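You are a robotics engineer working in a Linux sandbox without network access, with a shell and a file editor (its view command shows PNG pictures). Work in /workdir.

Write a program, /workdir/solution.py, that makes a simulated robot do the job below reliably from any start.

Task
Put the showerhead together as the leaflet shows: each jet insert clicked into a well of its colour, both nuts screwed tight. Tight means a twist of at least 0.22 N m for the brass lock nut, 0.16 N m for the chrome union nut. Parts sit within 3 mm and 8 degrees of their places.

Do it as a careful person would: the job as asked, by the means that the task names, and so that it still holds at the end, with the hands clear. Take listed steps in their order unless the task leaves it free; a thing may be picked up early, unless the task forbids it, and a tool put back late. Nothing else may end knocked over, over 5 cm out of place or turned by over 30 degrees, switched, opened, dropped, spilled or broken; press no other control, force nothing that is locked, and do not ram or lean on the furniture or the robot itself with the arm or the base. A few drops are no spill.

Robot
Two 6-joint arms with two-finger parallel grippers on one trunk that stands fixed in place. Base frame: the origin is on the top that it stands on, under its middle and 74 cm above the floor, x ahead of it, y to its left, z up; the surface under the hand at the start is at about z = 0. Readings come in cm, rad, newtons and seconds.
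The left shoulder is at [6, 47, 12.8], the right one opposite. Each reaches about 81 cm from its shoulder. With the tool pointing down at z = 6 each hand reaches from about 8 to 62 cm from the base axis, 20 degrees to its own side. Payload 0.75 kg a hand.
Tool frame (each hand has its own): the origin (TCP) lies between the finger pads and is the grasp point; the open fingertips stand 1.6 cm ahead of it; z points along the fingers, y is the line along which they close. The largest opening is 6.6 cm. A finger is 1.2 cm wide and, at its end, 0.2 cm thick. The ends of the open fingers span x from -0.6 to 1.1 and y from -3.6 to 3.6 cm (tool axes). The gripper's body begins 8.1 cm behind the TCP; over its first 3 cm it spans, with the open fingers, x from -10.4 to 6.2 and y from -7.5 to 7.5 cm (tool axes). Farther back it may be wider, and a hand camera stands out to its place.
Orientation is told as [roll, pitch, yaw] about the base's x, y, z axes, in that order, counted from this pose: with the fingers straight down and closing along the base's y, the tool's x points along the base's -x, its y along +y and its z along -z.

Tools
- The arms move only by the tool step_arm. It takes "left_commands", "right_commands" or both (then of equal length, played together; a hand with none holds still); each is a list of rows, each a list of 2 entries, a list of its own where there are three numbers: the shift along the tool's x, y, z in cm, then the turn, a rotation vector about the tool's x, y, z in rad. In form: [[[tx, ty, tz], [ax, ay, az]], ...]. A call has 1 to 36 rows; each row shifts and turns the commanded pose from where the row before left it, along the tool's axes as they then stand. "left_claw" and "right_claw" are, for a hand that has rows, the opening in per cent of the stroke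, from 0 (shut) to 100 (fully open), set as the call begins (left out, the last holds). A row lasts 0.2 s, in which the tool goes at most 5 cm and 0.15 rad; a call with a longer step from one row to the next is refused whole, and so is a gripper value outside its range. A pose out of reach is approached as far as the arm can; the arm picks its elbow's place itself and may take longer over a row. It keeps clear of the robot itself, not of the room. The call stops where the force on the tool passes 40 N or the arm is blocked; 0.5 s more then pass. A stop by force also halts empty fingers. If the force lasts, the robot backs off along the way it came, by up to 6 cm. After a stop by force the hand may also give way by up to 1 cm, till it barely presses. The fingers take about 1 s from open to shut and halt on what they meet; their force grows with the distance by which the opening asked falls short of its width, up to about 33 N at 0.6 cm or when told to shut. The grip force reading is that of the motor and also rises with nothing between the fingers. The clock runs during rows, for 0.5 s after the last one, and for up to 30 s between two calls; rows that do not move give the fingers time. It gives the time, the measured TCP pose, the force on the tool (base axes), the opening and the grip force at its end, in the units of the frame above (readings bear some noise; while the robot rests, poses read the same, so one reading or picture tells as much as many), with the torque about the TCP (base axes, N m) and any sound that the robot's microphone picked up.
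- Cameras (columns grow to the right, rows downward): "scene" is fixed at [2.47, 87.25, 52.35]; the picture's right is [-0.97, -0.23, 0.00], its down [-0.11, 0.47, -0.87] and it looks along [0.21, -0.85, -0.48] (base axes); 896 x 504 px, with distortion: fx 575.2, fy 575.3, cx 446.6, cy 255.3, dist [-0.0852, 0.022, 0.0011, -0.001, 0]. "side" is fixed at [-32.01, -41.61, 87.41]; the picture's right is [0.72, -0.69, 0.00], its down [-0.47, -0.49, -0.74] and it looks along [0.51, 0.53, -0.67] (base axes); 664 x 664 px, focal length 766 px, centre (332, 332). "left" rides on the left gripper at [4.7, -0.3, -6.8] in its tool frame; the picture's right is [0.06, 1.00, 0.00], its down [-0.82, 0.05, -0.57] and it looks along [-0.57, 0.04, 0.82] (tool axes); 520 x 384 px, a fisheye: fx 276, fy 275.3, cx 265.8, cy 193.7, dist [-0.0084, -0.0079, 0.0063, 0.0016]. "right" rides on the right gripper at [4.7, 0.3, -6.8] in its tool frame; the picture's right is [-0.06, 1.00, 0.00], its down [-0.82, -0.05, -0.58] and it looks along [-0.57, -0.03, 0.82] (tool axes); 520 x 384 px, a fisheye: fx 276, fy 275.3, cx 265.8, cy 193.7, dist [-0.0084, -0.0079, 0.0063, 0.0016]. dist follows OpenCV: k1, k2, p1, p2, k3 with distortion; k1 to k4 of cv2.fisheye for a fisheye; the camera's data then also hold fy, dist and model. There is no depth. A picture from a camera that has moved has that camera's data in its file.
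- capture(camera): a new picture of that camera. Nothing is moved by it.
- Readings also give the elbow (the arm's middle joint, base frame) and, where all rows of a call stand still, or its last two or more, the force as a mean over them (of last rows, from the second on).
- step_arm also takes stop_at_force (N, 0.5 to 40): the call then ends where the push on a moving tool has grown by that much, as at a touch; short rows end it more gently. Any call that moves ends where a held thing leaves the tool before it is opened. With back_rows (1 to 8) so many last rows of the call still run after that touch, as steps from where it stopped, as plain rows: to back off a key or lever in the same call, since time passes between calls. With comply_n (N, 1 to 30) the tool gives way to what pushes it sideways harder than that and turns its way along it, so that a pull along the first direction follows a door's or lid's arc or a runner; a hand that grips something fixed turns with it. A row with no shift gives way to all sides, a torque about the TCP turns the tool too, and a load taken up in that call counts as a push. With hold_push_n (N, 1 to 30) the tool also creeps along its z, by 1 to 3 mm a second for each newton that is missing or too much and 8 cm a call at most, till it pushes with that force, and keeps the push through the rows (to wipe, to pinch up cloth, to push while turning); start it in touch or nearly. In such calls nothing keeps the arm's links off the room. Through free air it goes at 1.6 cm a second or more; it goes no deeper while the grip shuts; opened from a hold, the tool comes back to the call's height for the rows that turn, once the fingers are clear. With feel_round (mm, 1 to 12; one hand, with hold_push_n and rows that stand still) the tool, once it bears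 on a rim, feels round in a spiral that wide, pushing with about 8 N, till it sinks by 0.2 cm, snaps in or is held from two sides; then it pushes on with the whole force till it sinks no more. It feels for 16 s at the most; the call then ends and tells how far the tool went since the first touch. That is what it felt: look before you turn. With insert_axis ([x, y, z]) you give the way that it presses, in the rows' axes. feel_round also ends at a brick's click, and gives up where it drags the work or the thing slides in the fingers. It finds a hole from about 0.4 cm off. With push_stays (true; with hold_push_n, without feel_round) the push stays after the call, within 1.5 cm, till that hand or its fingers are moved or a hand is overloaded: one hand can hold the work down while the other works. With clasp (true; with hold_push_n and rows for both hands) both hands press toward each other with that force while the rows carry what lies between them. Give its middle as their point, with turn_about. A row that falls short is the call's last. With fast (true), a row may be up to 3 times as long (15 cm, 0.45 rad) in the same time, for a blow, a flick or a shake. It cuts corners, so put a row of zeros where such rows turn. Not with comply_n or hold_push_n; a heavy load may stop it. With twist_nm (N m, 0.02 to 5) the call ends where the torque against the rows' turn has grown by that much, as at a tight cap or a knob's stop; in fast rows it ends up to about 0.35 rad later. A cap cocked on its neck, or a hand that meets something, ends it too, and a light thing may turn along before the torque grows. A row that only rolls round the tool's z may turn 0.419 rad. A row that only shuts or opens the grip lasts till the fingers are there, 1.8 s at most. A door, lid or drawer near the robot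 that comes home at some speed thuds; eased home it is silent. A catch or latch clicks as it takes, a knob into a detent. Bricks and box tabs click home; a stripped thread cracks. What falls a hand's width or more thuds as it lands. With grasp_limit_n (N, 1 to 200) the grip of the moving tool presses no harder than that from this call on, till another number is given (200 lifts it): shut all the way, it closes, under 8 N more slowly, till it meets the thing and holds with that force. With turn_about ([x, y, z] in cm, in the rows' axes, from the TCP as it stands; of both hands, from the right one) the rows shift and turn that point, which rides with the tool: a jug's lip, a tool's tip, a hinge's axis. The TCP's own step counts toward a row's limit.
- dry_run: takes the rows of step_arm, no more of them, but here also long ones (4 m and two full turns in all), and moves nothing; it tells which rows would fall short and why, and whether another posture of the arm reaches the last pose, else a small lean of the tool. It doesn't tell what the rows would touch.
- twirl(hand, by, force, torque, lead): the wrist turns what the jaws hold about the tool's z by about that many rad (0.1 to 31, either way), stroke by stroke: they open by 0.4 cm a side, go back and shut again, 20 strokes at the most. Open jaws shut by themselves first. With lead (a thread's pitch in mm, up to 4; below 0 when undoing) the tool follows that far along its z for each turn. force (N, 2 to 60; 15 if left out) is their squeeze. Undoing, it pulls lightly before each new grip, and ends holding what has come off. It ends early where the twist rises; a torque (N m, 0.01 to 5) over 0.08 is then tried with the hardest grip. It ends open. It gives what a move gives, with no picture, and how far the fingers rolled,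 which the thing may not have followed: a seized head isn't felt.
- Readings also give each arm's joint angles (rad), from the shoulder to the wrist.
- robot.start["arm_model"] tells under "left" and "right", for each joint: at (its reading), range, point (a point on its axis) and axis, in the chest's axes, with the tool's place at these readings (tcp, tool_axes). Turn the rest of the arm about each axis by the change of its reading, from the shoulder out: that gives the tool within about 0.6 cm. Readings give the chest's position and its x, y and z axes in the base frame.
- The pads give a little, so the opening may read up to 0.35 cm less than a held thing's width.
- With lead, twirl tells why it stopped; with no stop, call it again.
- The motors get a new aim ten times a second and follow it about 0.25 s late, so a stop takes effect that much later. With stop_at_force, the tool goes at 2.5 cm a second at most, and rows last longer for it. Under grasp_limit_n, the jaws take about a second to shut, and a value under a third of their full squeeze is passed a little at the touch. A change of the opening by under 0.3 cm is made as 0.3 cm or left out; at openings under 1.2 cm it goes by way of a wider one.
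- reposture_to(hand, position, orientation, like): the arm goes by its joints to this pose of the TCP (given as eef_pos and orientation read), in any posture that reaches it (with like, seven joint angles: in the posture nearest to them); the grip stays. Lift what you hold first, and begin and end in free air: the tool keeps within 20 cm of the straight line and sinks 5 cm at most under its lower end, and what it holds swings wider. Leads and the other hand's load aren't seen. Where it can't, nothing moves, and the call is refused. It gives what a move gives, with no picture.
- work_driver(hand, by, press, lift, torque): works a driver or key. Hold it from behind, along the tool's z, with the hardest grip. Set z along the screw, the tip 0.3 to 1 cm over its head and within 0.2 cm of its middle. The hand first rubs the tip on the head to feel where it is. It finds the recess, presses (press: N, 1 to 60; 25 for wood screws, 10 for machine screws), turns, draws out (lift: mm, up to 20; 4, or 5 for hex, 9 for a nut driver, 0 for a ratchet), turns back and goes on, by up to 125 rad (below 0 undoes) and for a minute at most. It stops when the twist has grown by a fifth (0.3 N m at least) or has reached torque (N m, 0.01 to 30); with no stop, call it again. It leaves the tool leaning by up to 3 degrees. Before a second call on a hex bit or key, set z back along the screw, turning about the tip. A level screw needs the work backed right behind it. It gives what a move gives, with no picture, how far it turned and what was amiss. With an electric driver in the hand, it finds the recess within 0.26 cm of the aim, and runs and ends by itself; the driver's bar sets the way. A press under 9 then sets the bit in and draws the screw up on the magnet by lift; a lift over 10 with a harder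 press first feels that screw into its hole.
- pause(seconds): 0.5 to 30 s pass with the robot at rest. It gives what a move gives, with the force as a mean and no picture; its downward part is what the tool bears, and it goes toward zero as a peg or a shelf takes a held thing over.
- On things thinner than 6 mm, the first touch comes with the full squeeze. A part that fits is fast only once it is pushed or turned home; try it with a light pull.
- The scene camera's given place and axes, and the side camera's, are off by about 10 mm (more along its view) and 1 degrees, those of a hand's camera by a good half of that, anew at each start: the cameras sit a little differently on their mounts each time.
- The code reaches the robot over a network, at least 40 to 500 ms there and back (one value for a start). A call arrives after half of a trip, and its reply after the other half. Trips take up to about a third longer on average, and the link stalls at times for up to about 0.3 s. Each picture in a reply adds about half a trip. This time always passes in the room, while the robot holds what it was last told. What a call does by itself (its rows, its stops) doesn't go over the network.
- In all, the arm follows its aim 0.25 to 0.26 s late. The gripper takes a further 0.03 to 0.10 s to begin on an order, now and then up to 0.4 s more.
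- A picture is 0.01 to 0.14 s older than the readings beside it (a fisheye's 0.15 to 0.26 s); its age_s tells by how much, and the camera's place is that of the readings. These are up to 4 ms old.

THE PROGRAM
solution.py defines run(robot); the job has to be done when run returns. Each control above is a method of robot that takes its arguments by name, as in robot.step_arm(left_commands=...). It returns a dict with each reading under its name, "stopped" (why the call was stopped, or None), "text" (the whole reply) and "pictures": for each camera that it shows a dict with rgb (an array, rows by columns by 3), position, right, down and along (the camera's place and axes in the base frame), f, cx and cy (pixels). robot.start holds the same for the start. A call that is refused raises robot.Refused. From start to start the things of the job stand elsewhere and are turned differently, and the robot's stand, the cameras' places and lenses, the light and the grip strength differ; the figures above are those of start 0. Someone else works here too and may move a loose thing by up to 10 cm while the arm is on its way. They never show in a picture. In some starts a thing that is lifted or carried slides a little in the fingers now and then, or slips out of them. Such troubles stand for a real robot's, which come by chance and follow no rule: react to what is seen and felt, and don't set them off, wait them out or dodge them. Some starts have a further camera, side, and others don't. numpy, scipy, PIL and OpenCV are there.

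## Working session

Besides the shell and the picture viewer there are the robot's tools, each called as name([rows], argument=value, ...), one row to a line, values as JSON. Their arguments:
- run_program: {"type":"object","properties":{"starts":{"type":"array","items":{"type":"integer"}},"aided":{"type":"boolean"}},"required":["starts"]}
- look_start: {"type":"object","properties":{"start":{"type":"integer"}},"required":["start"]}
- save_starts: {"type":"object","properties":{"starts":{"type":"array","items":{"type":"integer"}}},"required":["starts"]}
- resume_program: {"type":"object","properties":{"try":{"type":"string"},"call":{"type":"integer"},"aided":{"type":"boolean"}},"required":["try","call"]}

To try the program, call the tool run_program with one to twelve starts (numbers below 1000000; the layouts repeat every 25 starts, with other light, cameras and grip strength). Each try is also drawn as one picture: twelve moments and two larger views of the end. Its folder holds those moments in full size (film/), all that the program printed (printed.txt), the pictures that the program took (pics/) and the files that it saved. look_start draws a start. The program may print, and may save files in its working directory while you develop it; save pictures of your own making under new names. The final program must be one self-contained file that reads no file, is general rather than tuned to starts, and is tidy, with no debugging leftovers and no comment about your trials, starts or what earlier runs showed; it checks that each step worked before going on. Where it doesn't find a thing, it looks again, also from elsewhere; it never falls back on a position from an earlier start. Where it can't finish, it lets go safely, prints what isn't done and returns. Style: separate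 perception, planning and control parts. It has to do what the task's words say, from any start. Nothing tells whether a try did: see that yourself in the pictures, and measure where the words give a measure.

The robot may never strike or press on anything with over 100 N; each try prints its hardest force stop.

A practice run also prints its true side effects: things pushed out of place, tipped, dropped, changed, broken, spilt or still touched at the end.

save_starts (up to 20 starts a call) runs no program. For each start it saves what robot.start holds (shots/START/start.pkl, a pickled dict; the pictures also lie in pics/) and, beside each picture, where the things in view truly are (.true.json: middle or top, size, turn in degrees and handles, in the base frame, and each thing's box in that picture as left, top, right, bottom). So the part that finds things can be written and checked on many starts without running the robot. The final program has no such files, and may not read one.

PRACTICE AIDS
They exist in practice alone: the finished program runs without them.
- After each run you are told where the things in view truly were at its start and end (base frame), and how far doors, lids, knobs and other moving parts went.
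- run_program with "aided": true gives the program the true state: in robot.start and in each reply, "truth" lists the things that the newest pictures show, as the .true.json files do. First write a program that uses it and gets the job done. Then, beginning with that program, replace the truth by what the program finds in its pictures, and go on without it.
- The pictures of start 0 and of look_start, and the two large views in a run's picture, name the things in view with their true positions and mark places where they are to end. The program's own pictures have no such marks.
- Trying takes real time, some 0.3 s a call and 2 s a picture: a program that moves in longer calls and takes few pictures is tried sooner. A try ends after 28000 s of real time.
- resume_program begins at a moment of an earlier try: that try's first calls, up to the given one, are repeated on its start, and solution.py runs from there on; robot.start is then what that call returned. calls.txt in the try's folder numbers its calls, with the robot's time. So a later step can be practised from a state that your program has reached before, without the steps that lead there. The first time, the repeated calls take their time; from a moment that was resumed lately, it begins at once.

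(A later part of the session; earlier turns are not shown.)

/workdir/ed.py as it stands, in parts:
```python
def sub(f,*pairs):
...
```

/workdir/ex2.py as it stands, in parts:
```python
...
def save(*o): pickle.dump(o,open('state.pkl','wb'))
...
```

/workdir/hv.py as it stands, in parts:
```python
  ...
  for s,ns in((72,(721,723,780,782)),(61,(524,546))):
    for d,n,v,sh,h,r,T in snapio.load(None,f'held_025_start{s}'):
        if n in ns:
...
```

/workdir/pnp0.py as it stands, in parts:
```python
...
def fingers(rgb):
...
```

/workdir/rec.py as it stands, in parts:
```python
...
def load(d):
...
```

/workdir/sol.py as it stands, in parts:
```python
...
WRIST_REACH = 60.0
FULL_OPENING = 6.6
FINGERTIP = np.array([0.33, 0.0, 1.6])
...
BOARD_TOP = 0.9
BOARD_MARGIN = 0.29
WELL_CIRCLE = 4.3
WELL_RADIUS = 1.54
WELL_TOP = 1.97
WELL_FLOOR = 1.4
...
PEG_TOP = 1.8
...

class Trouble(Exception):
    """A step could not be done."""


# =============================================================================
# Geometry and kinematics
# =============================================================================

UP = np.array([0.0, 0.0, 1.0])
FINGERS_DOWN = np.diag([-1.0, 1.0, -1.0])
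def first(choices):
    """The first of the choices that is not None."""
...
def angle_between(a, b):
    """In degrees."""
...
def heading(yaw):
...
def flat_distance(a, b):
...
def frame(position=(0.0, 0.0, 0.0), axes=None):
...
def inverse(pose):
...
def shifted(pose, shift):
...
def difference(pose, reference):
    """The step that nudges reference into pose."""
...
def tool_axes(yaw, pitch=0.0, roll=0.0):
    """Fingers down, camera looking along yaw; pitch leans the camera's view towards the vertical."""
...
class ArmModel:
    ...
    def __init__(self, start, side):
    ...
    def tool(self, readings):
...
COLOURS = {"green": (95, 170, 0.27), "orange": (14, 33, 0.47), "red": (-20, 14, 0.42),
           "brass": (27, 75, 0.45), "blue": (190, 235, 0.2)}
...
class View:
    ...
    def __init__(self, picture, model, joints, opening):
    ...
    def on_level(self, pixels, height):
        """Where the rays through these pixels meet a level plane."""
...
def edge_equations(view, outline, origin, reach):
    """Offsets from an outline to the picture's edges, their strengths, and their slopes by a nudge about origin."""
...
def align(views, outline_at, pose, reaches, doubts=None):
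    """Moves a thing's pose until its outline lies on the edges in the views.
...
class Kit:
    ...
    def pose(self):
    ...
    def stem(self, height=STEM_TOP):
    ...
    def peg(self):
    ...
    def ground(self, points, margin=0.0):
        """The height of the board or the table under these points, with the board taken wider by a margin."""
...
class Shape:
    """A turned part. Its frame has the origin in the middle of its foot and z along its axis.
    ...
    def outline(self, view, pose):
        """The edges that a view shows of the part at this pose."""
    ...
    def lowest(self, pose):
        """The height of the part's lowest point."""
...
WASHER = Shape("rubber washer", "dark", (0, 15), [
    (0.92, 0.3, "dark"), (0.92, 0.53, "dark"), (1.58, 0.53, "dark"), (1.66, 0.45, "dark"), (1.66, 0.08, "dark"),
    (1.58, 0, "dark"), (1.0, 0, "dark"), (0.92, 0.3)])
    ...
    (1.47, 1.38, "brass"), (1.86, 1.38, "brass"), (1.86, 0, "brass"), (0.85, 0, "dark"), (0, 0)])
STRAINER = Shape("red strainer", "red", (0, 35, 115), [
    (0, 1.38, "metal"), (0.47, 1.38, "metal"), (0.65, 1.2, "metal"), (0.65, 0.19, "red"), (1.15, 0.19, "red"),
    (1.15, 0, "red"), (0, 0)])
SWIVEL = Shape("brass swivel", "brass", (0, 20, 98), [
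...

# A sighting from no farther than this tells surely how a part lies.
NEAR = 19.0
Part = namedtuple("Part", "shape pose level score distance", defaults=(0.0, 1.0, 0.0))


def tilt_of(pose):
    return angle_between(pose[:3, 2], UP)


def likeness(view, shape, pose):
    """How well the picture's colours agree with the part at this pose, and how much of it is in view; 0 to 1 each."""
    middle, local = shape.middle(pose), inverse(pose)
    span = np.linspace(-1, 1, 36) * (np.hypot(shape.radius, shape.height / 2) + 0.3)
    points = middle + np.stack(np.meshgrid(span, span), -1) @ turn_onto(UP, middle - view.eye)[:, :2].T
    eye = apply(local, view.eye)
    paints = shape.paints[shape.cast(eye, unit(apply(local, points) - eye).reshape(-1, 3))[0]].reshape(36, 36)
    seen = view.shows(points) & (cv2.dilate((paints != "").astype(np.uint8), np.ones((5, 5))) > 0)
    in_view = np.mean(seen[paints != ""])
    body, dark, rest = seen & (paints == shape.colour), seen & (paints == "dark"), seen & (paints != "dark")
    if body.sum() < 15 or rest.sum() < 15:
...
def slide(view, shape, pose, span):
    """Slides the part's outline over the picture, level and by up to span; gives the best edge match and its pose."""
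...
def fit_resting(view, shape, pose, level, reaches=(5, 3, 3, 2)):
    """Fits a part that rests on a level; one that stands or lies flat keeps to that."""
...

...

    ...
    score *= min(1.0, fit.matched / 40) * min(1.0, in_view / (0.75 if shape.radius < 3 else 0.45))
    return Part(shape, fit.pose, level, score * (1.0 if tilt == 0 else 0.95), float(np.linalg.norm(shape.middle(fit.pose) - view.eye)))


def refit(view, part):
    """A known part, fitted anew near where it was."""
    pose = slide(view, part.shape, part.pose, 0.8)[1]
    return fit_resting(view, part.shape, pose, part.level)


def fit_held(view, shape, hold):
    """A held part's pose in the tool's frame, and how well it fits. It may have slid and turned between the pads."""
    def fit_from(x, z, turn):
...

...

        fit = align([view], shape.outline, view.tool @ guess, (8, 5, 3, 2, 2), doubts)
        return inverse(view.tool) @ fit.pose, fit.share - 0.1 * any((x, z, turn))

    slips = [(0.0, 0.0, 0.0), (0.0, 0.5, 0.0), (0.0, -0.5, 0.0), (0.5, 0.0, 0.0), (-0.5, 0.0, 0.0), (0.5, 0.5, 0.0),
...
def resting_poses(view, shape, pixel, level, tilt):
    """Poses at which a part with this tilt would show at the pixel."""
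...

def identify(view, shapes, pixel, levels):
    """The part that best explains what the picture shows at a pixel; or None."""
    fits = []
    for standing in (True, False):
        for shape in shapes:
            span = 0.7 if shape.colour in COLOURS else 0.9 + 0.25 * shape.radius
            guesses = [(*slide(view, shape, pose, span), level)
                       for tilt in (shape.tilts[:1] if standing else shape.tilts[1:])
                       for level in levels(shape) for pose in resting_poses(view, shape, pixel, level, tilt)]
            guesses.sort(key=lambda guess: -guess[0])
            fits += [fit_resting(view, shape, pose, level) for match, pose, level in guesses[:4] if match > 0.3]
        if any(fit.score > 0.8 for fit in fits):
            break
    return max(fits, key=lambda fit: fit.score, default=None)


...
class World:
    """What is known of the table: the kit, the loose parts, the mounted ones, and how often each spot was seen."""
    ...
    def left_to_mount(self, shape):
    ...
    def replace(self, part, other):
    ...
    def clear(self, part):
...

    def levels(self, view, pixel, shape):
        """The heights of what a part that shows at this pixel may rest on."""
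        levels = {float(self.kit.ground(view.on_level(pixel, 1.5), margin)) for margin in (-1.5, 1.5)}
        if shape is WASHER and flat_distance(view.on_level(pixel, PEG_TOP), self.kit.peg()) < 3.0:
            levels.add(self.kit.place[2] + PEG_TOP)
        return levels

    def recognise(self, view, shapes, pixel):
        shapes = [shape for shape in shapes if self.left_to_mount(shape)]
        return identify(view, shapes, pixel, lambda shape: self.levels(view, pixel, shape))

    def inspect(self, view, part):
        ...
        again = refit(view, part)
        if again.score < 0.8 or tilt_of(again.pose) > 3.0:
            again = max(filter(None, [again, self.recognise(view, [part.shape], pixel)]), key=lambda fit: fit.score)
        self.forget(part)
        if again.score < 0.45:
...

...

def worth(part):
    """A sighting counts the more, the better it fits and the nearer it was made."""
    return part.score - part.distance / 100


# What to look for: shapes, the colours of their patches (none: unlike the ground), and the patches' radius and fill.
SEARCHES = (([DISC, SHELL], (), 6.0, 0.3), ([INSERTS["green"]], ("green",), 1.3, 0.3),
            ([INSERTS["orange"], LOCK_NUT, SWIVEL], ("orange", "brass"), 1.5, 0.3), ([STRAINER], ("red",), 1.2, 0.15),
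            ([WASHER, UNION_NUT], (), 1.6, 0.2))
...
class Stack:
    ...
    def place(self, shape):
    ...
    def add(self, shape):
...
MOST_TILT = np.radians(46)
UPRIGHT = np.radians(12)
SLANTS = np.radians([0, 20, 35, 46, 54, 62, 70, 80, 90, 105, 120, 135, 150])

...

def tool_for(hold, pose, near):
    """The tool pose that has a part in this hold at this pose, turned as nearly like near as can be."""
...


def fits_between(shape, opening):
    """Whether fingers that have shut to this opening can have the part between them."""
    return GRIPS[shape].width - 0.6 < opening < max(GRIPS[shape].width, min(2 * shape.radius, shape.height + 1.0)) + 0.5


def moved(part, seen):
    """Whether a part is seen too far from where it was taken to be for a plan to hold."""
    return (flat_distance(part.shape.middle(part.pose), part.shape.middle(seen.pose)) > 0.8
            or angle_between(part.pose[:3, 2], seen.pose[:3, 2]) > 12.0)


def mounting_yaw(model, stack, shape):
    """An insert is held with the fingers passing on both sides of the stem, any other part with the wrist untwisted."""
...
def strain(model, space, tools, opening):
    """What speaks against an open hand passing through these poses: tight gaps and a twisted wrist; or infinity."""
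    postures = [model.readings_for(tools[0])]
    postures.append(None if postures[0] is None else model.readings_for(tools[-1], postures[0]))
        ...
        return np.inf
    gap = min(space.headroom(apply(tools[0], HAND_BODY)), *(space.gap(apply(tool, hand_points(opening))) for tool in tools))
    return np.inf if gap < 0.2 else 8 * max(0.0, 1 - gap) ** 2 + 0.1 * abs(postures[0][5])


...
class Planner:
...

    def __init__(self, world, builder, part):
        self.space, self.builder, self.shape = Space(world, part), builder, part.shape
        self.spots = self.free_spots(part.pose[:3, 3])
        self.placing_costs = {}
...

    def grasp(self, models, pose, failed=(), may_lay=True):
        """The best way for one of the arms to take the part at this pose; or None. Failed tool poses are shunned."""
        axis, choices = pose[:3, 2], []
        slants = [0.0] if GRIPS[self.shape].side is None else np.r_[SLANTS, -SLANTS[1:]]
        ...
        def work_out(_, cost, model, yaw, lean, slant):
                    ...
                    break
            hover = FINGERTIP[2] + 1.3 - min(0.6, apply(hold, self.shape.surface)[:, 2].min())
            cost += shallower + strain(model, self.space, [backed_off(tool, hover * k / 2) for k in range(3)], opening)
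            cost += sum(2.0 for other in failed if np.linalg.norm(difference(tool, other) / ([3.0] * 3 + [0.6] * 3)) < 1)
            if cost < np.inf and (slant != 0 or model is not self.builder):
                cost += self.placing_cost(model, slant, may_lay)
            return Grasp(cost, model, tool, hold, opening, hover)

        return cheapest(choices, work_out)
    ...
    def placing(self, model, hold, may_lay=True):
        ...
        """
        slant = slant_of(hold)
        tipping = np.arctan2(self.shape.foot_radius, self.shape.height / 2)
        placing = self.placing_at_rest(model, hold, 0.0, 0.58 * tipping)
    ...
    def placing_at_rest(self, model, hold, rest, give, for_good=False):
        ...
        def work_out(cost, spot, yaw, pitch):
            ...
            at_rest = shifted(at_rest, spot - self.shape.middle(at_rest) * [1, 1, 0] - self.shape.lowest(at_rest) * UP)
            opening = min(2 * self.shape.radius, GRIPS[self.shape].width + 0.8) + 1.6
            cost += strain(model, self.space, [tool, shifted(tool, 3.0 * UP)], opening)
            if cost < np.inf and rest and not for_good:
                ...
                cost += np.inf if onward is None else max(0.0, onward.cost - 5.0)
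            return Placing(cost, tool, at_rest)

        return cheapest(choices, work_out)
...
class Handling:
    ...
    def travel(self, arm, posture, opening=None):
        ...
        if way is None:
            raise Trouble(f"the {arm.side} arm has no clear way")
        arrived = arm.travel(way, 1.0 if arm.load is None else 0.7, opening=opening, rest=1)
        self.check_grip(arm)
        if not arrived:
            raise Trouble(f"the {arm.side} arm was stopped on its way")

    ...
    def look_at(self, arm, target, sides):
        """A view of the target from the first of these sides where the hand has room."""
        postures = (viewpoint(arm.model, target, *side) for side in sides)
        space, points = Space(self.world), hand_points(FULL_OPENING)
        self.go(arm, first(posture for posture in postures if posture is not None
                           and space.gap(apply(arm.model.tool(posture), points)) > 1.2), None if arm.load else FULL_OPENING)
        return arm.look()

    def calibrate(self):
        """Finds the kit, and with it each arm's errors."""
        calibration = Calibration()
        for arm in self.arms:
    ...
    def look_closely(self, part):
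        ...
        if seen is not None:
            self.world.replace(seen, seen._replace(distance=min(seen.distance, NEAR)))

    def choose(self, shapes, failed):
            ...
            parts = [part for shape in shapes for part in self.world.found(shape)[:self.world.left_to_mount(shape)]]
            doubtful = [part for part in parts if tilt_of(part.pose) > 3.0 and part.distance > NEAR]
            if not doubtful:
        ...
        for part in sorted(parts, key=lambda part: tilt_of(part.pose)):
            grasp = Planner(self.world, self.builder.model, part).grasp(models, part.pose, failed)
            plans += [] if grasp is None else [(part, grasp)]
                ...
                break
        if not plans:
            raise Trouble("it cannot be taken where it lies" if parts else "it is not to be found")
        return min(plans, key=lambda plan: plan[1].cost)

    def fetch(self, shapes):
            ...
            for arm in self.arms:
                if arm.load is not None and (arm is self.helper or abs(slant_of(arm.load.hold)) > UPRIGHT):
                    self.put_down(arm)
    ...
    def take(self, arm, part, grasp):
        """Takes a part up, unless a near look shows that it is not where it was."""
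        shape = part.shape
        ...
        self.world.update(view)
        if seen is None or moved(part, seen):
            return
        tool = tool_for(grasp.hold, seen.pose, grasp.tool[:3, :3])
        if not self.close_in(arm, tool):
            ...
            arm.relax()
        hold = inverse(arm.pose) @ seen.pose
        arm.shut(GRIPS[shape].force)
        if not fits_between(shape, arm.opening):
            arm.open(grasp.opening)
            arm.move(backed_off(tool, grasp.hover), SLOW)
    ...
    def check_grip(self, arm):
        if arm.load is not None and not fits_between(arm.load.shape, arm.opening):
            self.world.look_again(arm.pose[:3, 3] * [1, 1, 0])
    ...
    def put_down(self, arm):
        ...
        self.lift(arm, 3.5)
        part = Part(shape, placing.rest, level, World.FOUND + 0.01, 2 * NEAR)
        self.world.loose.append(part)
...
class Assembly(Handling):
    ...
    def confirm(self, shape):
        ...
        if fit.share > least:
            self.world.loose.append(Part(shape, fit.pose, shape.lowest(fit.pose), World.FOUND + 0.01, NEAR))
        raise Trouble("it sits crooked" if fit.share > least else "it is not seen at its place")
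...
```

View /workdir/v/a.png

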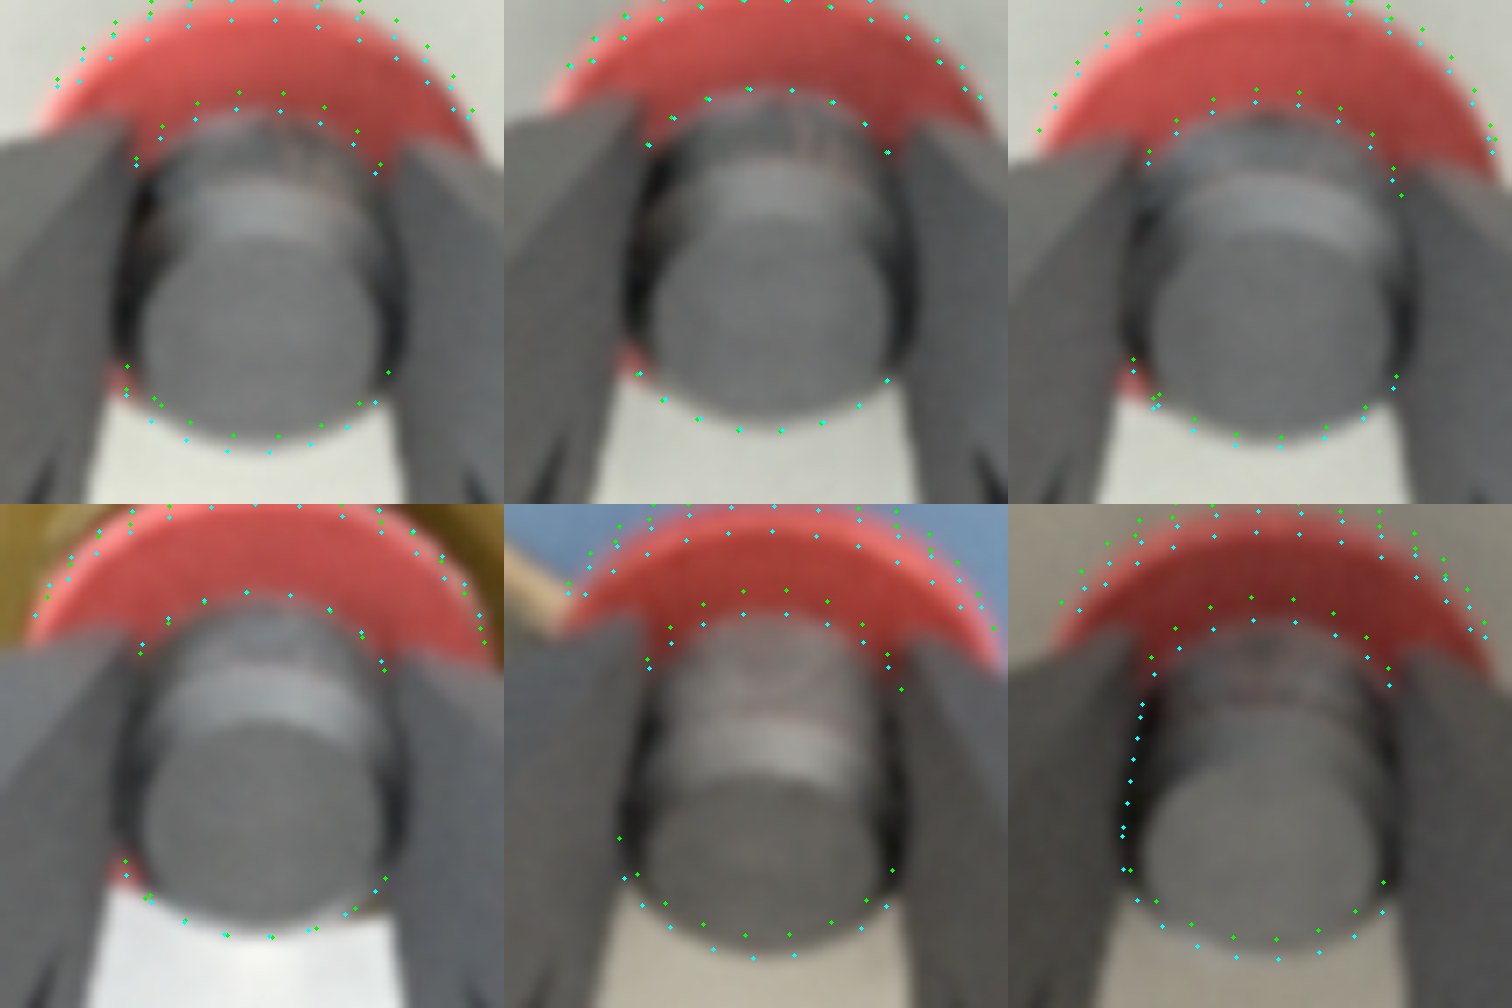

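```bash
cd /workdir && cat > /tmp/t.py <<'EOF'
import sys; sys.path.insert(0,'/workdir')
import sol,snapio,mont,cv2,numpy as np
from sol import *
np.set_printoptions(precision=3,suppress=True,linewidth=200)
D=[]
for s in(72,61,52,62,56,64):
    H=[x for x in snapio.load(None,f'held_025_start{s}') if x[3] is STRAINER]
    D+=[x for x in H if x[6] and x[6][0]['tilt']<3 and angle_between(x[2].tool[:3,2],-UP)<3]
snapio.save(D,None if 0 else object(),'snaps/held_strainer.pkl')
print(len(D),D[0][6])
def mk(p):
    R,t,r,h,c,e=p
    return Shape('red strainer','red',(0,35,115),[(0,h,'metal'),(r-c,h,'metal'),(r,h-c,'metal'),(r,t,'red'),(R-e,t,'red'),(R,t-e,'red'),(R,0,'red'),(0,0)])
def score(p):
    sh=mk(p);o=[]
    for d,n,v,_,h,r,T in D:
        g=frame([0.25,0,2.25],FINGERS_DOWN)
        def doubts(pose):
            now=inverse(v.tool)@pose
            return np.r_[(now[:3,3]-g[:3,3])/[.2,.05,.1],now[:2,2]/.005]
        f=align([v],sh.outline,v.tool@g,(8,5,3,2,2),doubts)
        t=edge_equations(v,sh.outline(v,f.pose),f.pose[:3,3],2.5)
        o.append((np.mean(np.where(t[:,1]>2.5,np.exp(-t[:,0]**2/.8),0)),f.share,*(inverse(v.tool)@f.pose)[:3,3]))
    return np.mean(o,0)
p=np.array([1.15,.19,.65,1.38,.18,.06]);b=score(p);print(b)
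for st in(.06,.03,.03):
    for i in range(6):
        for sg in(1,-1):
            while 1:
                q=p.copy();q[i]+=sg*st
                if q[5]<.01 or q[5]>q[1]-.02: break
                s=score(q)
                if s[0]>b[0]+.002: p,b=q,s
                else: break
    print(p,b)
EOF
timeout 570 python3 /tmp/t.py
```

```text
27 [{'name': 'red strainer', 'centre': [12.0, 23.8, 4.2], 'size': [2.3, 2.3, 1.4], 'yaw': -162.0, 'tilt': 1, 'foot_top_z': [3.5, 4.9]}]
[ 0.665  0.793  0.16  -0.006  2.24 ]
[1.15 0.25 0.65 1.38 0.18 0.18] [ 0.735  0.844  0.163 -0.004  2.241]
[1.15 0.25 0.65 1.38 0.18 0.18] [ 0.735  0.844  0.163 -0.004  2.241]
[1.15 0.25 0.65 1.38 0.18 0.18] [ 0.735  0.844  0.163 -0.004  2.241]
```

```bash
cd /workdir && cat > /tmp/t.py <<'EOF'
import sys; sys.path.insert(0,'/workdir')
import sol,snapio,mont,cv2,numpy as np
from sol import *
np.set_printoptions(precision=2,suppress=True,linewidth=200)
D=snapio.load(None,'held_strainer')
def mk(p):
    R,t,r,h,c,e,b=p
    return Shape('red strainer','red',(0,35,115),[(0,h,'metal'),(r-c,h,'metal'),(r,h-c,'metal'),(r,t,'red'),(R-e,t,'red'),(R,t-min(e,t-b-.01),'red'),(R,b,'red'),(R-b,0,'red'),(0,0)])
for p in ([1.15,.19,.65,1.38,.18,.01,.01],[1.15,.25,.65,1.38,.18,.18,.01],[1.15,.25,.65,1.38,.18,.08,.08],[1.15,.2,.65,1.38,.18,.06,.06],[1.15,.25,.65,1.4,.18,.1,.1],[1.13,.25,.65,1.4,.18,.1,.05],[1.15,.3,.65,1.4,.18,.1,.1]):
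    sh=mk(p);o=[]
    for d,n,v,_,h,r,T in D:
        h,s=fit_held(v,sh,frame([0.25,0,2.25],FINGERS_DOWN));o.append((np.degrees(slant_of(h)),s))
    o=np.array(o);print(p,o[:,0].round().astype(int),o[:,1].mean().round(2))
EOF
timeout 570 python3 /tmp/t.py
```

```text
[1.15, 0.19, 0.65, 1.38, 0.18, 0.01, 0.01] [  0   0  14   0   0   0   0  13   0   0   0   0   0   0   0   0   0   0   0  15   0   0   0   0   0   0 -27] 0.8
[1.15, 0.25, 0.65, 1.38, 0.18, 0.18, 0.01] [  0   0  15   0   0   0   0  13  12   0   0  -1   0   0   0   0   0   0   0   0  16   0   0  17   0   0 -27] 0.85
[1.15, 0.25, 0.65, 1.38, 0.18, 0.08, 0.08] [ 0  0 14 15 16  0  0  0  0  0  0  0  0  0  0  0  0  0  0  0 16  0  0  0  0  0  0] 0.81
[1.15, 0.2, 0.65, 1.38, 0.18, 0.06, 0.06] [ 3  0  0 14  0  4  0  0 12  0  0  0  0  0  0  0  0  0  0  0 16  0  0  0  0  0  0] 0.77
[1.15, 0.25, 0.65, 1.4, 0.18, 0.1, 0.1] [ 3  0 13  0  0  4  4  0 12  0  0  0  0  0  0  0  0  0  0  0 17  0  0  0  0  0  0] 0.81
[1.13, 0.25, 0.65, 1.4, 0.18, 0.1, 0.05] [ 0  0  1  0  0  0 16  8 12  0  0  0  0  0  0  0  0  0  0 15 17  0  0 15  0  0  0] 0.8
[1.15, 0.3, 0.65, 1.4, 0.18, 0.1, 0.1] [15  0 14  0 16  0  0 13  0  0  0  0  0  0  0  0  0  0  0  0  5  0  0 16  0  0  0] 0.83
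```

```bash
cd /workdir && python3 - <<'EOF'
import re,glob,numpy as np
tot=0
for f in sorted(glob.glob('runs/025_*/out.txt')):
    name=''
    for l in open(f):
        m=re.search(r'take <(\D+) \[',l)
        if m: name=m[1]
        m=re.search(r'fit_held -> \[(.*?)\] sl(\S+) => \[(.*?)\] sl(\S+) share(\S+)',l)
        if m:
            tot+=1
            a,b=[np.array(m[i].split(),float) for i in(1,3)]
            if (np.linalg.norm(a-b)>.3 or abs(float(m[2])-float(m[4]))>4 or float(m[5])<.45) and 'strainer' not in name: print(f[14:16],name[:14],l.strip()[:150])
print(tot)
EOF
```

```text
52 rubber washer [428 t969]   fit_held -> [0.25 0.02 1.61] sl-1.4 => [0.29 0.02 1.57] sl-2.5 share0.44 err[ 0.34 -0.37  0.01] T1
53 rubber washer [441 t870]   fit_held -> [0.32 0.04 1.42] sl-1.4 => [0.26 0.05 1.6 ] sl-12.8 share0.50 err[ 0.17 -0.01  0.07] T9
53 rubber washer [450 t909]   fit_held -> [0.26 0.05 1.6 ] sl-12.8 => [0.26 0.06 1.48] sl-13.5 share0.39 err[ 0.23 -0.02  0.14] T6
54 rubber washer [467 t930]   fit_held -> [0.18 0.01 1.44] sl-1.6 => [0.26 0.01 1.37] sl-1.9 share0.44 err[-0.51 -0.21  0.05] T1
61 rubber washer [394 t814]   fit_held -> [ 0.16 -0.    1.61] sl-0.2 => [0.09 0.01 1.65] sl-5.5 share0.60 err[ 0.07 -0.34 -0.02] T1
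61 rubber washer [406 t854]   fit_held -> [0.09 0.01 1.67] sl-5.3 => [0.29 0.01 1.41] sl-2.4 share0.45 err[-0.14 -0.16  0.19] T4
62 green jet inse [238 t534]   fit_held -> [ 0.22 -0.02  2.51] sl-0.2 => [-0.01  0.01  2.72] sl-2.9 share0.62 err[ 0.25  0.05 -0.2 ] T0
62 rubber washer [422 t945]   fit_held -> [ 0.23 -0.01  1.54] sl-0.8 => [ 0.31 -0.02  1.47] sl-1.6 share0.44 err[0.13 0.25 0.  ] T1
63 rubber washer [452 t950]   fit_held -> [0.26 0.01 1.64] sl-3.5 => [0.32 0.02 1.56] sl-3.2 share0.44 err[ 0.09  0.17 -0.04] T2
64 rubber washer [416 t897]   fit_held -> [0.21 0.01 1.59] sl-4.0 => [0.25 0.02 1.55] sl-3.1 share0.38 err[-0.31  0.06 -0.09] T4
72 green jet inse [375 t950]   fit_held -> [ 0.27 -0.01  2.35] sl0.1 => [ 0.07 -0.02  2.46] sl-4.1 share0.65 err[ 0.31 -0.25 -0.18] T1
72 rubber washer [612 t1472]   fit_held -> [ 0.2  -0.01  1.76] sl-2.1 => [0.22 0.02 1.73] sl-1.7 share0.40 err[ 0.27 -0.16  0.  ] T0
73 rubber washer [447 t906]   fit_held -> [0.3  0.01 1.92] sl-3.7 => [0.34 0.01 1.82] sl-5.1 share0.41 err[-0.38  0.18 -0.06] T0
567
```

```bash
cd /workdir && cat > /tmp/t.py <<'EOF'
import sys; sys.path.insert(0,'/workdir')
from t_dry import *
P=hand_points(6.6)
for top in(12,14,16,30):
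  for slope in(0,.3,.6):
    o=[]
    for k,side,p,j,d in B:
        if k!='base': continue
        pts=apply(p,P)-M[side].shoulder*[1,1,0]
        o.append((np.hypot(*pts[:,:2].T)+slope*np.maximum(0,pts[:,2]-9)+5*np.maximum(0,pts[:,2]-top)).min())
    print(top,slope,np.percentile(o,[1,10,50,90,99]))
EOF
python3 /tmp/t.py | tail -n +2; cat ed.py; sed -n 1,75p src/10_geometry.py
```

```text
12 0 [ 5.4  6.1  9.6 11.  11.6]
12 0.3 [ 6.2  6.8 10.  11.2 11.7]
12 0.6 [ 6.7  7.3 10.2 11.3 11.8]
14 0 [ 4.1  5.4  9.2 10.9 11.6]
14 0.3 [ 5.5  6.6  9.9 11.2 11.7]
14 0.6 [ 6.6  7.2 10.2 11.3 11.7]
16 0 [ 2.5  4.3  9.  10.9 11.6]
16 0.3 [ 4.3  6.2  9.8 11.1 11.6]
16 0.6 [ 6.2  7.2 10.2 11.3 11.7]
30 0 [ 0.9  3.1  8.8 10.8 11.6]
30 0.3 [ 4.1  5.8  9.8 11.1 11.6]
30 0.6 [ 6.2  7.2 10.2 11.3 11.7]
def sub(f,*pairs):
    f='/workdir/'+f;s=open(f).read()
    for a,b in zip(pairs[::2],pairs[1::2]):
        assert s.count(a)==1,(f,s.count(a),a)
        s=s.replace(a,b)
    open(f,'w').write(s)
# =============================================================================
# Geometry and kinematics
# =============================================================================

UP = np.array([0.0, 0.0, 1.0])
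FINGERS_DOWN = np.diag([-1.0, 1.0, -1.0])


def first(choices):
    """The first of the choices that is not None."""
    return next((choice for choice in choices if choice is not None), None)


def unit(v):
    v = np.asarray(v, float)
    return v / (np.linalg.norm(v, axis=-1, keepdims=True) + 1e-12)


def cross(a, b):
    a, b = np.asarray(a, float), np.asarray(b, float)
    return a[..., [1, 2, 0]] * b[..., [2, 0, 1]] - a[..., [2, 0, 1]] * b[..., [1, 2, 0]]


def rotation(vector):
    return cv2.Rodrigues(np.array(vector, float))[0]


def rotation_vector(matrix):
    return Rotation.from_matrix(matrix).as_rotvec()


def angle_between(a, b):
    """In degrees."""
    return float(np.degrees(np.arctan2(np.linalg.norm(cross(a, b)), np.dot(a, b))))


def turn_onto(a, b):
    """The smallest rotation that takes direction a to direction b."""
    axis = cross(a, b)
    if np.linalg.norm(axis) < 1e-9:
        axis = cross(a, [0.8, 0.6, 0.0] if abs(a[2]) > 0.5 else UP)
    return rotation(unit(axis) * np.radians(angle_between(a, b)))


def heading(yaw):
    return np.array([np.cos(yaw), np.sin(yaw), 0.0])


def bearing(vector):
    return float(np.arctan2(vector[1], vector[0]))


def flat_distance(a, b):
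    return float(np.hypot(a[0] - b[0], a[1] - b[1]))


def frame(position=(0.0, 0.0, 0.0), axes=None):
    pose = np.eye(4)
    pose[:3, 3] = position
    if axes is not None:
        pose[:3, :3] = axes
    return pose


def inverse(pose):
    return frame(-pose[:3, :3].T @ pose[:3, 3], pose[:3, :3].T)


def apply(pose, points):
    return np.asarray(points, float) @ pose[:3, :3].T + pose[:3, 3]


def nudged(pose, step):
    """The pose shifted by step[:3] and turned about its own origin by step[3:], in outer axes."""
    return frame(pose[:3, 3] + step[:3], rotation(step[3:]) @ pose[:3, :3])
```

```bash
cd /workdir && cp -r src src_025 && cat > /tmp/e2.py <<'EOF'
import sys; sys.path.insert(0,'/workdir')
from ed import sub
sub('src/00_head.py','''class Trouble(Exception):
    """A step could not be done."""
''','''class Trouble(Exception):
    """A step could not be done."""


class Blocked(Trouble):
    """An arm did not get where it was to go."""
''')
sub('src/40_shapes.py','''(0.65, 0.19, "red"), (1.15, 0.19, "red"),
    (1.15, 0, "red"), (0, 0)])''','''(0.65, 0.25, "red"), (1.0, 0.25, "red"),
    (1.15, 0.1, "red"), (1.15, 0, "red"), (0, 0)])''',
'"red strainer", "red", (0, 35, 115)','"red strainer", "red", (0, 35, 115, 180)')
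sub('src/45_parts.py','''# A sighting from no farther than this tells surely how a part lies.
NEAR = 19.0
Part = namedtuple("Part", "shape pose level score distance", defaults=(0.0, 1.0, 0.0))
''','''# How a part lies is sure once one of its ends has been seen from near by.
NEAR = 19.0
Part = namedtuple("Part", "shape pose level score distance sure", defaults=(0.0, 0.56, 2 * NEAR, False))
''',
'''    return angle_between(pose[:3, 2], UP)
''','''    return angle_between(pose[:3, 2], UP)


def moved(part, seen):
    """Whether a part is seen too far from where it was taken to be for a plan to hold."""
    return (flat_distance(part.shape.middle(part.pose), part.shape.middle(seen.pose)) > 0.8
            or angle_between(part.pose[:3, 2], seen.pose[:3, 2]) > 12.0)


def worth(part):
    """A sighting counts the more, the better it fits, the nearer it was made and the surer it is."""
    return part.score - part.distance / 100 + 0.2 * part.sure
''',
'''    return Part(shape, fit.pose, level, score * (1.0 if tilt == 0 else 0.95), float(np.linalg.norm(shape.middle(fit.pose) - view.eye)))
''','''    sight = shape.middle(fit.pose) - view.eye
    distance = float(np.linalg.norm(sight))
    return Part(shape, fit.pose, level, score * (1.0 if tilt == 0 else 0.95), distance,
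                distance < NEAR and abs(sight @ fit.pose[:3, 2]) > 0.35 * distance)
''',
'''    pose = slide(view, part.shape, part.pose, 0.8)[1]
    return fit_resting(view, part.shape, pose, part.level)
''','''    again = fit_resting(view, part.shape, slide(view, part.shape, part.pose, 0.8)[1], part.level)
    return again._replace(sure=again.sure or (part.sure and not moved(part, again)))
''',
'''        return inverse(view.tool) @ fit.pose, fit.share - 0.1 * any((x, z, turn))
''','''        chance = max(0.1, 1.4 / np.sqrt(fit.matched + 1))
        return inverse(view.tool) @ fit.pose, fit.share - chance * any((x, z, turn))
''',
'''def identify(view, shapes, pixel, levels):
    """The part that best explains what the picture shows at a pixel; or None."""
    fits = []
    for standing in (True, False):
        for shape in shapes:
            span = 0.7 if shape.colour in COLOURS else 0.9 + 0.25 * shape.radius
            guesses = [(*slide(view, shape, pose, span), level)
                       for tilt in (shape.tilts[:1] if standing else shape.tilts[1:])
                       for level in levels(shape) for pose in resting_poses(view, shape, pixel, level, tilt)]
            guesses.sort(key=lambda guess: -guess[0])
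            fits += [fit_resting(view, shape, pose, level) for match, pose, level in guesses[:4] if match > 0.3]
        if any(fit.score > 0.8 for fit in fits):
            break
    return max(fits, key=lambda fit: fit.score, default=None)
''','''def levels_at(kit, view, shape, pixel):
    """The heights of what a part that shows at this pixel may rest on."""
    levels = {float(kit.ground(view.on_level(pixel, 1.5), margin)) for margin in (-1.5, 1.5)}
    if shape is WASHER and flat_distance(view.on_level(pixel, PEG_TOP), kit.peg()) < 3.0:
        levels.add(kit.place[2] + PEG_TOP)
    if flat_distance(view.on_level(pixel, WELL_TOP + 1.0), kit.stem()) < PLATE_RADIUS + 1.0:
        levels = {kit.place[2] + WELL_TOP, kit.place[2] + WELL_FLOOR + 0.15}
    return levels


def borne(kit, part):
    """Whether the ground under a part can be at the part's level."""
    off_board = kit.off_board(part.shape.middle(part.pose))
    if part.level > kit.place[2] + BOARD_TOP / 2:
        return off_board < 0.5
    return off_board > (-0.5 if 3.0 < tilt_of(part.pose) < 60.0 else 0.4)


def identify(kit, view, shapes, pixel):
    """The part that best explains what the picture shows at a pixel; or None."""
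    fits = []
    for standing in (True, False):
        for shape in shapes:
            span = 0.7 if shape.colour in COLOURS else 0.9 + 0.25 * shape.radius
            guesses = [(*slide(view, shape, pose, span), level)
                       for tilt in (shape.tilts[:1] if standing else shape.tilts[1:])
                       for level in levels_at(kit, view, shape, pixel)
                       for pose in resting_poses(view, shape, pixel, level, tilt)]
            guesses.sort(key=lambda guess: -guess[0])
            found = [fit_resting(view, shape, pose, level) for match, pose, level in guesses[:4] if match > 0.3]
            fits += [fit if borne(kit, fit) else fit._replace(score=0.7 * fit.score) for fit in found]
        if any(fit.score > 0.8 for fit in fits):
            break
    return max(fits, key=lambda fit: fit.score, default=None)
''',
'''    def levels(self, view, pixel, shape):
        """The heights of what a part that shows at this pixel may rest on."""
        levels = {float(self.kit.ground(view.on_level(pixel, 1.5), margin)) for margin in (-1.5, 1.5)}
        if shape is WASHER and flat_distance(view.on_level(pixel, PEG_TOP), self.kit.peg()) < 3.0:
            levels.add(self.kit.place[2] + PEG_TOP)
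        return levels

    def recognise(self, view, shapes, pixel):
        shapes = [shape for shape in shapes if self.left_to_mount(shape)]
        return identify(view, shapes, pixel, lambda shape: self.levels(view, pixel, shape))
''','''    def recognise(self, view, shapes, pixel):
        return identify(self.kit, view, [shape for shape in shapes if self.left_to_mount(shape)], pixel)
''',
'''        if again.score < 0.8 or tilt_of(again.pose) > 3.0:
            again = max(filter(None, [again, self.recognise(view, [part.shape], pixel)]), key=lambda fit: fit.score)
''','''        if again.score < 0.8 or tilt_of(again.pose) > 3.0 or len(levels_at(self.kit, view, part.shape, pixel)) > 1:
            again = max(filter(None, [again, self.recognise(view, [part.shape], pixel)]), key=worth)
''',
'''

def worth(part):
    """A sighting counts the more, the better it fits and the nearer it was made."""
    return part.score - part.distance / 100


# What''','''

# What''')
sub('src/00_head.py','WELL_CIRCLE = 4.3\n','PLATE_RADIUS = 6.7\nWELL_CIRCLE = 4.3\n')
sub('src/55_grasps.py','''def moved(part, seen):
    """Whether a part is seen too far from where it was taken to be for a plan to hold."""
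    return (flat_distance(part.shape.middle(part.pose), part.shape.middle(seen.pose)) > 0.8
            or angle_between(part.pose[:3, 2], seen.pose[:3, 2]) > 12.0)


''','',
'''def tool_for(hold''','''def upright(hold):
    return angle_between(hold[:3, 2], -UP) < 12.0


def askew(hold):
    """Whether the part's axis lies off the plane between the fingers."""
    return abs(hold[1, 2]) > 0.12


def tool_for(hold''',
'UPRIGHT = np.radians(12)\n','',
'''def fits_between(shape, opening):
    """Whether fingers that have shut to this opening can have the part between them."""
    return GRIPS[shape].width - 0.6 < opening < max(GRIPS[shape].width, min(2 * shape.radius, shape.height + 1.0)) + 0.5
''','''def fits_between(load, opening):
    """Whether fingers that have shut to this opening can have the load between them."""
    width, shape = GRIPS[load.shape].width, load.shape
    if askew(load.hold):
        return min(width, shape.height) - 0.4 < opening < np.hypot(2 * shape.radius, shape.height) + 0.3
    return width - 0.6 < opening < max(width, min(2 * shape.radius, shape.height + 1.0)) + 0.5
''',
'''    """What speaks against an open hand passing through these poses: tight gaps and a twisted wrist; or infinity."""
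''','''    """What speaks against an open hand passing through these poses; infinity where it cannot.

    That is a tight gap, a twisted wrist, and the nearness of the arm's base, of which the robot keeps well clear.
    """
''',
'''    gap = min(space.headroom(apply(tools[0], HAND_BODY)), *(space.gap(apply(tool, hand_points(opening))) for tool in tools))
    return np.inf if gap < 0.2 else 8 * max(0.0, 1 - gap) ** 2 + 0.1 * abs(postures[0][5])
''','''    hands = [apply(tool, hand_points(opening)) for tool in tools]
    gap = min(space.headroom(apply(tools[0], HAND_BODY)), *map(space.gap, hands))
    x, y, z = (np.vstack(hands) - model.shoulder * [1, 1, 0]).T
    crowding = max(0.0, 11.8 - (np.hypot(x, y) + 0.6 * np.maximum(0.0, z - 9.0)).min())
    return np.inf if gap < 0.2 else 8 * max(0.0, 1 - gap) ** 2 + 0.1 * abs(postures[0][5]) + 2.0 * crowding
''',
'''    def __init__(self, world, builder, part):
        self.space, self.builder, self.shape = Space(world, part), builder, part.shape
''','''    def __init__(self, world, builder, part, failed=()):
        self.space, self.builder, self.shape, self.failed = Space(world, part), builder, part.shape, failed
''',
'''    def grasp(self, models, pose, failed=(), may_lay=True):
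        """The best way for one of the arms to take the part at this pose; or None. Failed tool poses are shunned."""
''','''    def best_grasp(self, models, pose):
        """The best way for one of the arms to take the part at this pose; or None."""
        grasp = self.grasp(models, pose)
        if GRIPS[self.shape].side is None or (grasp is not None and grasp.cost < ROUGH):
            return grasp
        return min(filter(None, [grasp, self.rough_grasp(models, pose)]), key=lambda grasp: grasp.cost, default=None)

    def priced(self, cost, model, tool, hold, opening):
        """A grasp, with the cost of getting there. Tool poses near those that have failed are shunned."""
        hover = FINGERTIP[2] + 1.3 - min(0.6, apply(hold, self.shape.surface)[:, 2].min())
        cost += strain(model, self.space, [backed_off(tool, hover * k / 2) for k in range(3)], opening)
        cost += sum(2.0 for other in self.failed if np.linalg.norm(difference(tool, other) / ([3.0] * 3 + [0.6] * 3)) < 1)
        return Grasp(cost, model, tool, hold, opening, hover)

    def rough_grasp(self, models, pose):
        """A way to get hold of the part anyhow, so as to put it down where there is more room; or None."""
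        middle, surface = self.shape.middle(pose), apply(pose, self.shape.surface)
        choices = [(ROUGH + 1.2 * (pitch ** 2 + 4 * roll ** 2) / MOST_TILT ** 2 + 1.5 * abs(pose[:3, 2] @ heading(yaw + np.pi / 2)),
                    model, tool_axes(yaw, pitch, roll))
                   for model in models if flat_distance(middle, model.shoulder) < WRIST_REACH
                   for yaw in np.radians(np.arange(0, 360, 20)) for pitch in np.radians([0, 20, -20, 40, -40])
                   for roll in np.radians([0, 12, -12])]

        def work_out(cost, model, axes):
            opening = min(round(2 * np.abs((surface - middle) @ axes[:, 1]).max() + 1.3, 1), FULL_OPENING)
            tool = frame(middle - axes @ (FINGERTIP - 0.45 * UP), axes)
            rise = max(0.0, 0.2 - self.space.headroom(apply(tool, hand_points(opening))))
            tool = shifted(tool, rise * UP)
            return self.priced(cost + 3 * rise, model, tool, inverse(tool) @ pose, opening) if rise < 0.6 else None

        return cheapest(choices, work_out)

    def grasp(self, models, pose, may_lay=True):
        """The best grasp that leads on to a hold from above by the builder; or None."""
''',
'''            hover = FINGERTIP[2] + 1.3 - min(0.6, apply(hold, self.shape.surface)[:, 2].min())
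            cost += shallower + strain(model, self.space, [backed_off(tool, hover * k / 2) for k in range(3)], opening)
            cost += sum(2.0 for other in failed if np.linalg.norm(difference(tool, other) / ([3.0] * 3 + [0.6] * 3)) < 1)
            if cost < np.inf and (slant != 0 or model is not self.builder):
                cost += self.placing_cost(model, slant, may_lay)
            return Grasp(cost, model, tool, hold, opening, hover)
''','''            grasp = self.priced(cost + shallower, model, tool, hold, opening)
            if grasp.cost < np.inf and (slant != 0 or model is not self.builder):
                return grasp._replace(cost=grasp.cost + self.placing_cost(model, slant, may_lay))
            return grasp
''',
'''SLANTS = np''','''# The least cost of a grasp that serves only to move a part elsewhere.
ROUGH = 11.0
SLANTS = np''',
'''        slant = slant_of(hold)
        tipping =''','''        if askew(hold):
            return None
        slant = slant_of(hold)
        tipping =''',
'''            return Placing(cost, tool, at_rest)
''','''            return Placing(cost, tool, tool @ hold if for_good else at_rest)
''',
'''            opening = min(2 * self.shape.radius, GRIPS[self.shape].width + 0.8) + 1.6
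''','''            opening = FULL_OPENING if askew(hold) else min(2 * self.shape.radius, GRIPS[self.shape].width + 0.8) + 1.6
''')
sub('src/70_handling.py',
'raise Trouble(f"the {arm.side} arm has no clear way")','raise Blocked(f"the {arm.side} arm has no clear way")',
'raise Trouble(f"the {arm.side} arm was stopped on its way")','raise Blocked(f"the {arm.side} arm was stopped on its way")',
'''        postures = (viewpoint(arm.model, target, *side) for side in sides)
        space, points = Space(self.world), hand_points(FULL_OPENING)
        self.go(arm, first(posture for posture in postures if posture is not None
                           and space.gap(apply(arm.model.tool(posture), points)) > 1.2), None if arm.load else FULL_OPENING)
        return arm.look()
''','''        space, points = Space(self.world), hand_points(FULL_OPENING)
        for posture in (viewpoint(arm.model, target, *side) for side in sides):
            if posture is not None and space.gap(apply(arm.model.tool(posture), points)) > 1.2:
                with contextlib.suppress(Blocked):
                    self.go(arm, posture, None if arm.load else FULL_OPENING)
                    return arm.look()
        raise Blocked(f"the {arm.side} hand has no room to look")
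''',
'''            self.world.replace(seen, seen._replace(distance=min(seen.distance, NEAR)))
''','''            self.world.replace(seen, seen._replace(sure=True))
''',
'tilt_of(part.pose) > 3.0 and part.distance > NEAR]','tilt_of(part.pose) > 3.0 and not part.sure]',
'Planner(self.world, self.builder.model, part).grasp(models, part.pose, failed)','Planner(self.world, self.builder.model, part, failed).best_grasp(models, part.pose)',
'''        if not plans:
            raise''','''        if not plans:
            for part in parts:
                self.look_closely(part)
            raise''',
'abs(slant_of(arm.load.hold)) > UPRIGHT','not upright(arm.load.hold)',
'''        if seen is None or moved(part, seen):
            return
''','''        if seen is None or moved(part, seen):
            raise Trouble("it is not where it was")
''',
'''        """Takes a part up, unless a near look shows that it is not where it was."""''','''        """Takes a part up, by a near look at where it is."""''',
'''        hold = inverse(arm.pose) @ seen.pose
        arm.shut(GRIPS[shape].force)
        if not fits_between(shape, arm.opening):
''','''        hold = inverse(arm.pose) @ seen.pose
        arm.shut(GRIPS[shape].force)
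        if not fits_between(Load(shape, hold), arm.opening):
''',
'not fits_between(arm.load.shape, arm.opening)','not fits_between(arm.load, arm.opening)',
'''        self.check_grip(arm)
        hold, share = fit_held(arm.look(), *arm.load)
''','''        self.check_grip(arm)
        hold, share = (None, 0.0) if askew(arm.load.hold) else fit_held(arm.look(), *arm.load)
''',
'Part(shape, placing.rest, level, World.FOUND + 0.01, 2 * NEAR)','Part(shape, placing.rest, level)')
sub('src/75_assembly.py','Part(shape, fit.pose, shape.lowest(fit.pose), World.FOUND + 0.01, NEAR)','Part(shape, fit.pose, shape.lowest(fit.pose), sure=True)')
EOF
python3 /tmp/e2.py && python3 build.py && grep -n "Part(" sol.py; cat t_plan.py
```

```text
2200 lines
859:    return Part(shape, fit.pose, level, score * (1.0 if tilt == 0 else 0.95), distance,
1973:        planner = Planner(self.world, self.builder.model, Part(shape, arm.pose @ hold))
1985:        part = Part(shape, placing.rest, level)
2150:        self.world.mounted.append(Part(shape, self.stack.target(shape, home)))
2164:            self.world.loose.append(Part(shape, fit.pose, shape.lowest(fit.pose), sure=True))
from dev import *
import json,glob,time
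ALL={a.name:a for a in PARTS_LIST}
def layout(s):
    T={}
    for f in sorted(glob.glob(f'shots/{s}/pics/*.true.json')):
        for t in json.load(open(f))['things']: T[(t['name'],tuple(t['centre']))]=t
    st=pickle.load(open(f'shots/{s}/start.pkl','rb'));M=[ArmModel(st,h) for h in('left','right')]
    w=World([m.shoulder for m in M]);w.kit=Kit([29.2 if s==0 else 34.2,10,0,0],['green','orange']*3)
    for t in T.values():
        if t['name'] not in ALL: continue
        sh=ALL[t['name']];c=np.array(t['centre'],float);l=c[:2]-w.kit.place[:2]-BOARD_MIDDLE;k=np.argmax(np.abs(l)-BOARD_HALF)
        h=bearing(np.eye(2)[k]*np.sign(l[k]));R=rotation(UP*h)@rotation([0,np.radians(t['tilt']),0])
        w.loose.append(Part(sh,frame(c-R[:,2]*sh.height/2,R)))
    return w,M
if __name__=='__main__':
  POSES=[]
  for s in map(int,sys.argv[1:]) if sys.argv[1:] else range(25):
    w,M=layout(s);o=[];t0=time.time()
    for sh in PARTS_LIST:
        gs=[(Planner(w,M[0],p).grasp(M,p.pose),p) for p in w.found(sh)];gs=[g for g in gs if g[0]] 
        if not gs: o.append('NONE '+sh.name);continue
        g,p=min(gs,key=lambda g:g[0].cost);txt=sh.name.split()[-1][:3]+f"({p.pose[0,3]:.0f},{p.pose[1,3]:.0f},t{tilt_of(p.pose):.0f})";show=tilt_of(p.pose)>3 or sh is SHELL and s<2
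        for k in range(4):
            pl=Planner(w,M[0],p);g=pl.grasp(M,p.pose)
            if g is None: txt+=' NONE';show=True;break
            sl=np.degrees(slant_of(g.hold));txt+=f" {'LR'[M.index(g.model)]}s{sl:.0f}a{angle_between(g.tool[:3,2],-UP):.0f}c{g.cost:.1f}";w.forget(p);POSES.append((s,M.index(g.model),g.tool,g.opening))
            direct=g.model is M[0] and abs(sl)<1
            show|=g.cost>(1 if direct else 3.6) or abs(sl)>1
            if direct: break
            q=pl.placing(g.model,g.hold);p=Part(sh,q.rest);w.loose.append(p);txt+=f">({q.rest[0,3]:.0f},{q.rest[1,3]:.0f},t{tilt_of(q.rest):.0f}b{angle_between(q.tool[:3,2],-UP):.0f})";POSES.append((s,M.index(g.model),q.tool,g.opening))
        if show: o.append(txt)
    print(s,round(time.time()-t0,1),' | '.join(o))
  pickle.dump(POSES,open('/tmp/poses.pkl','wb'))
```

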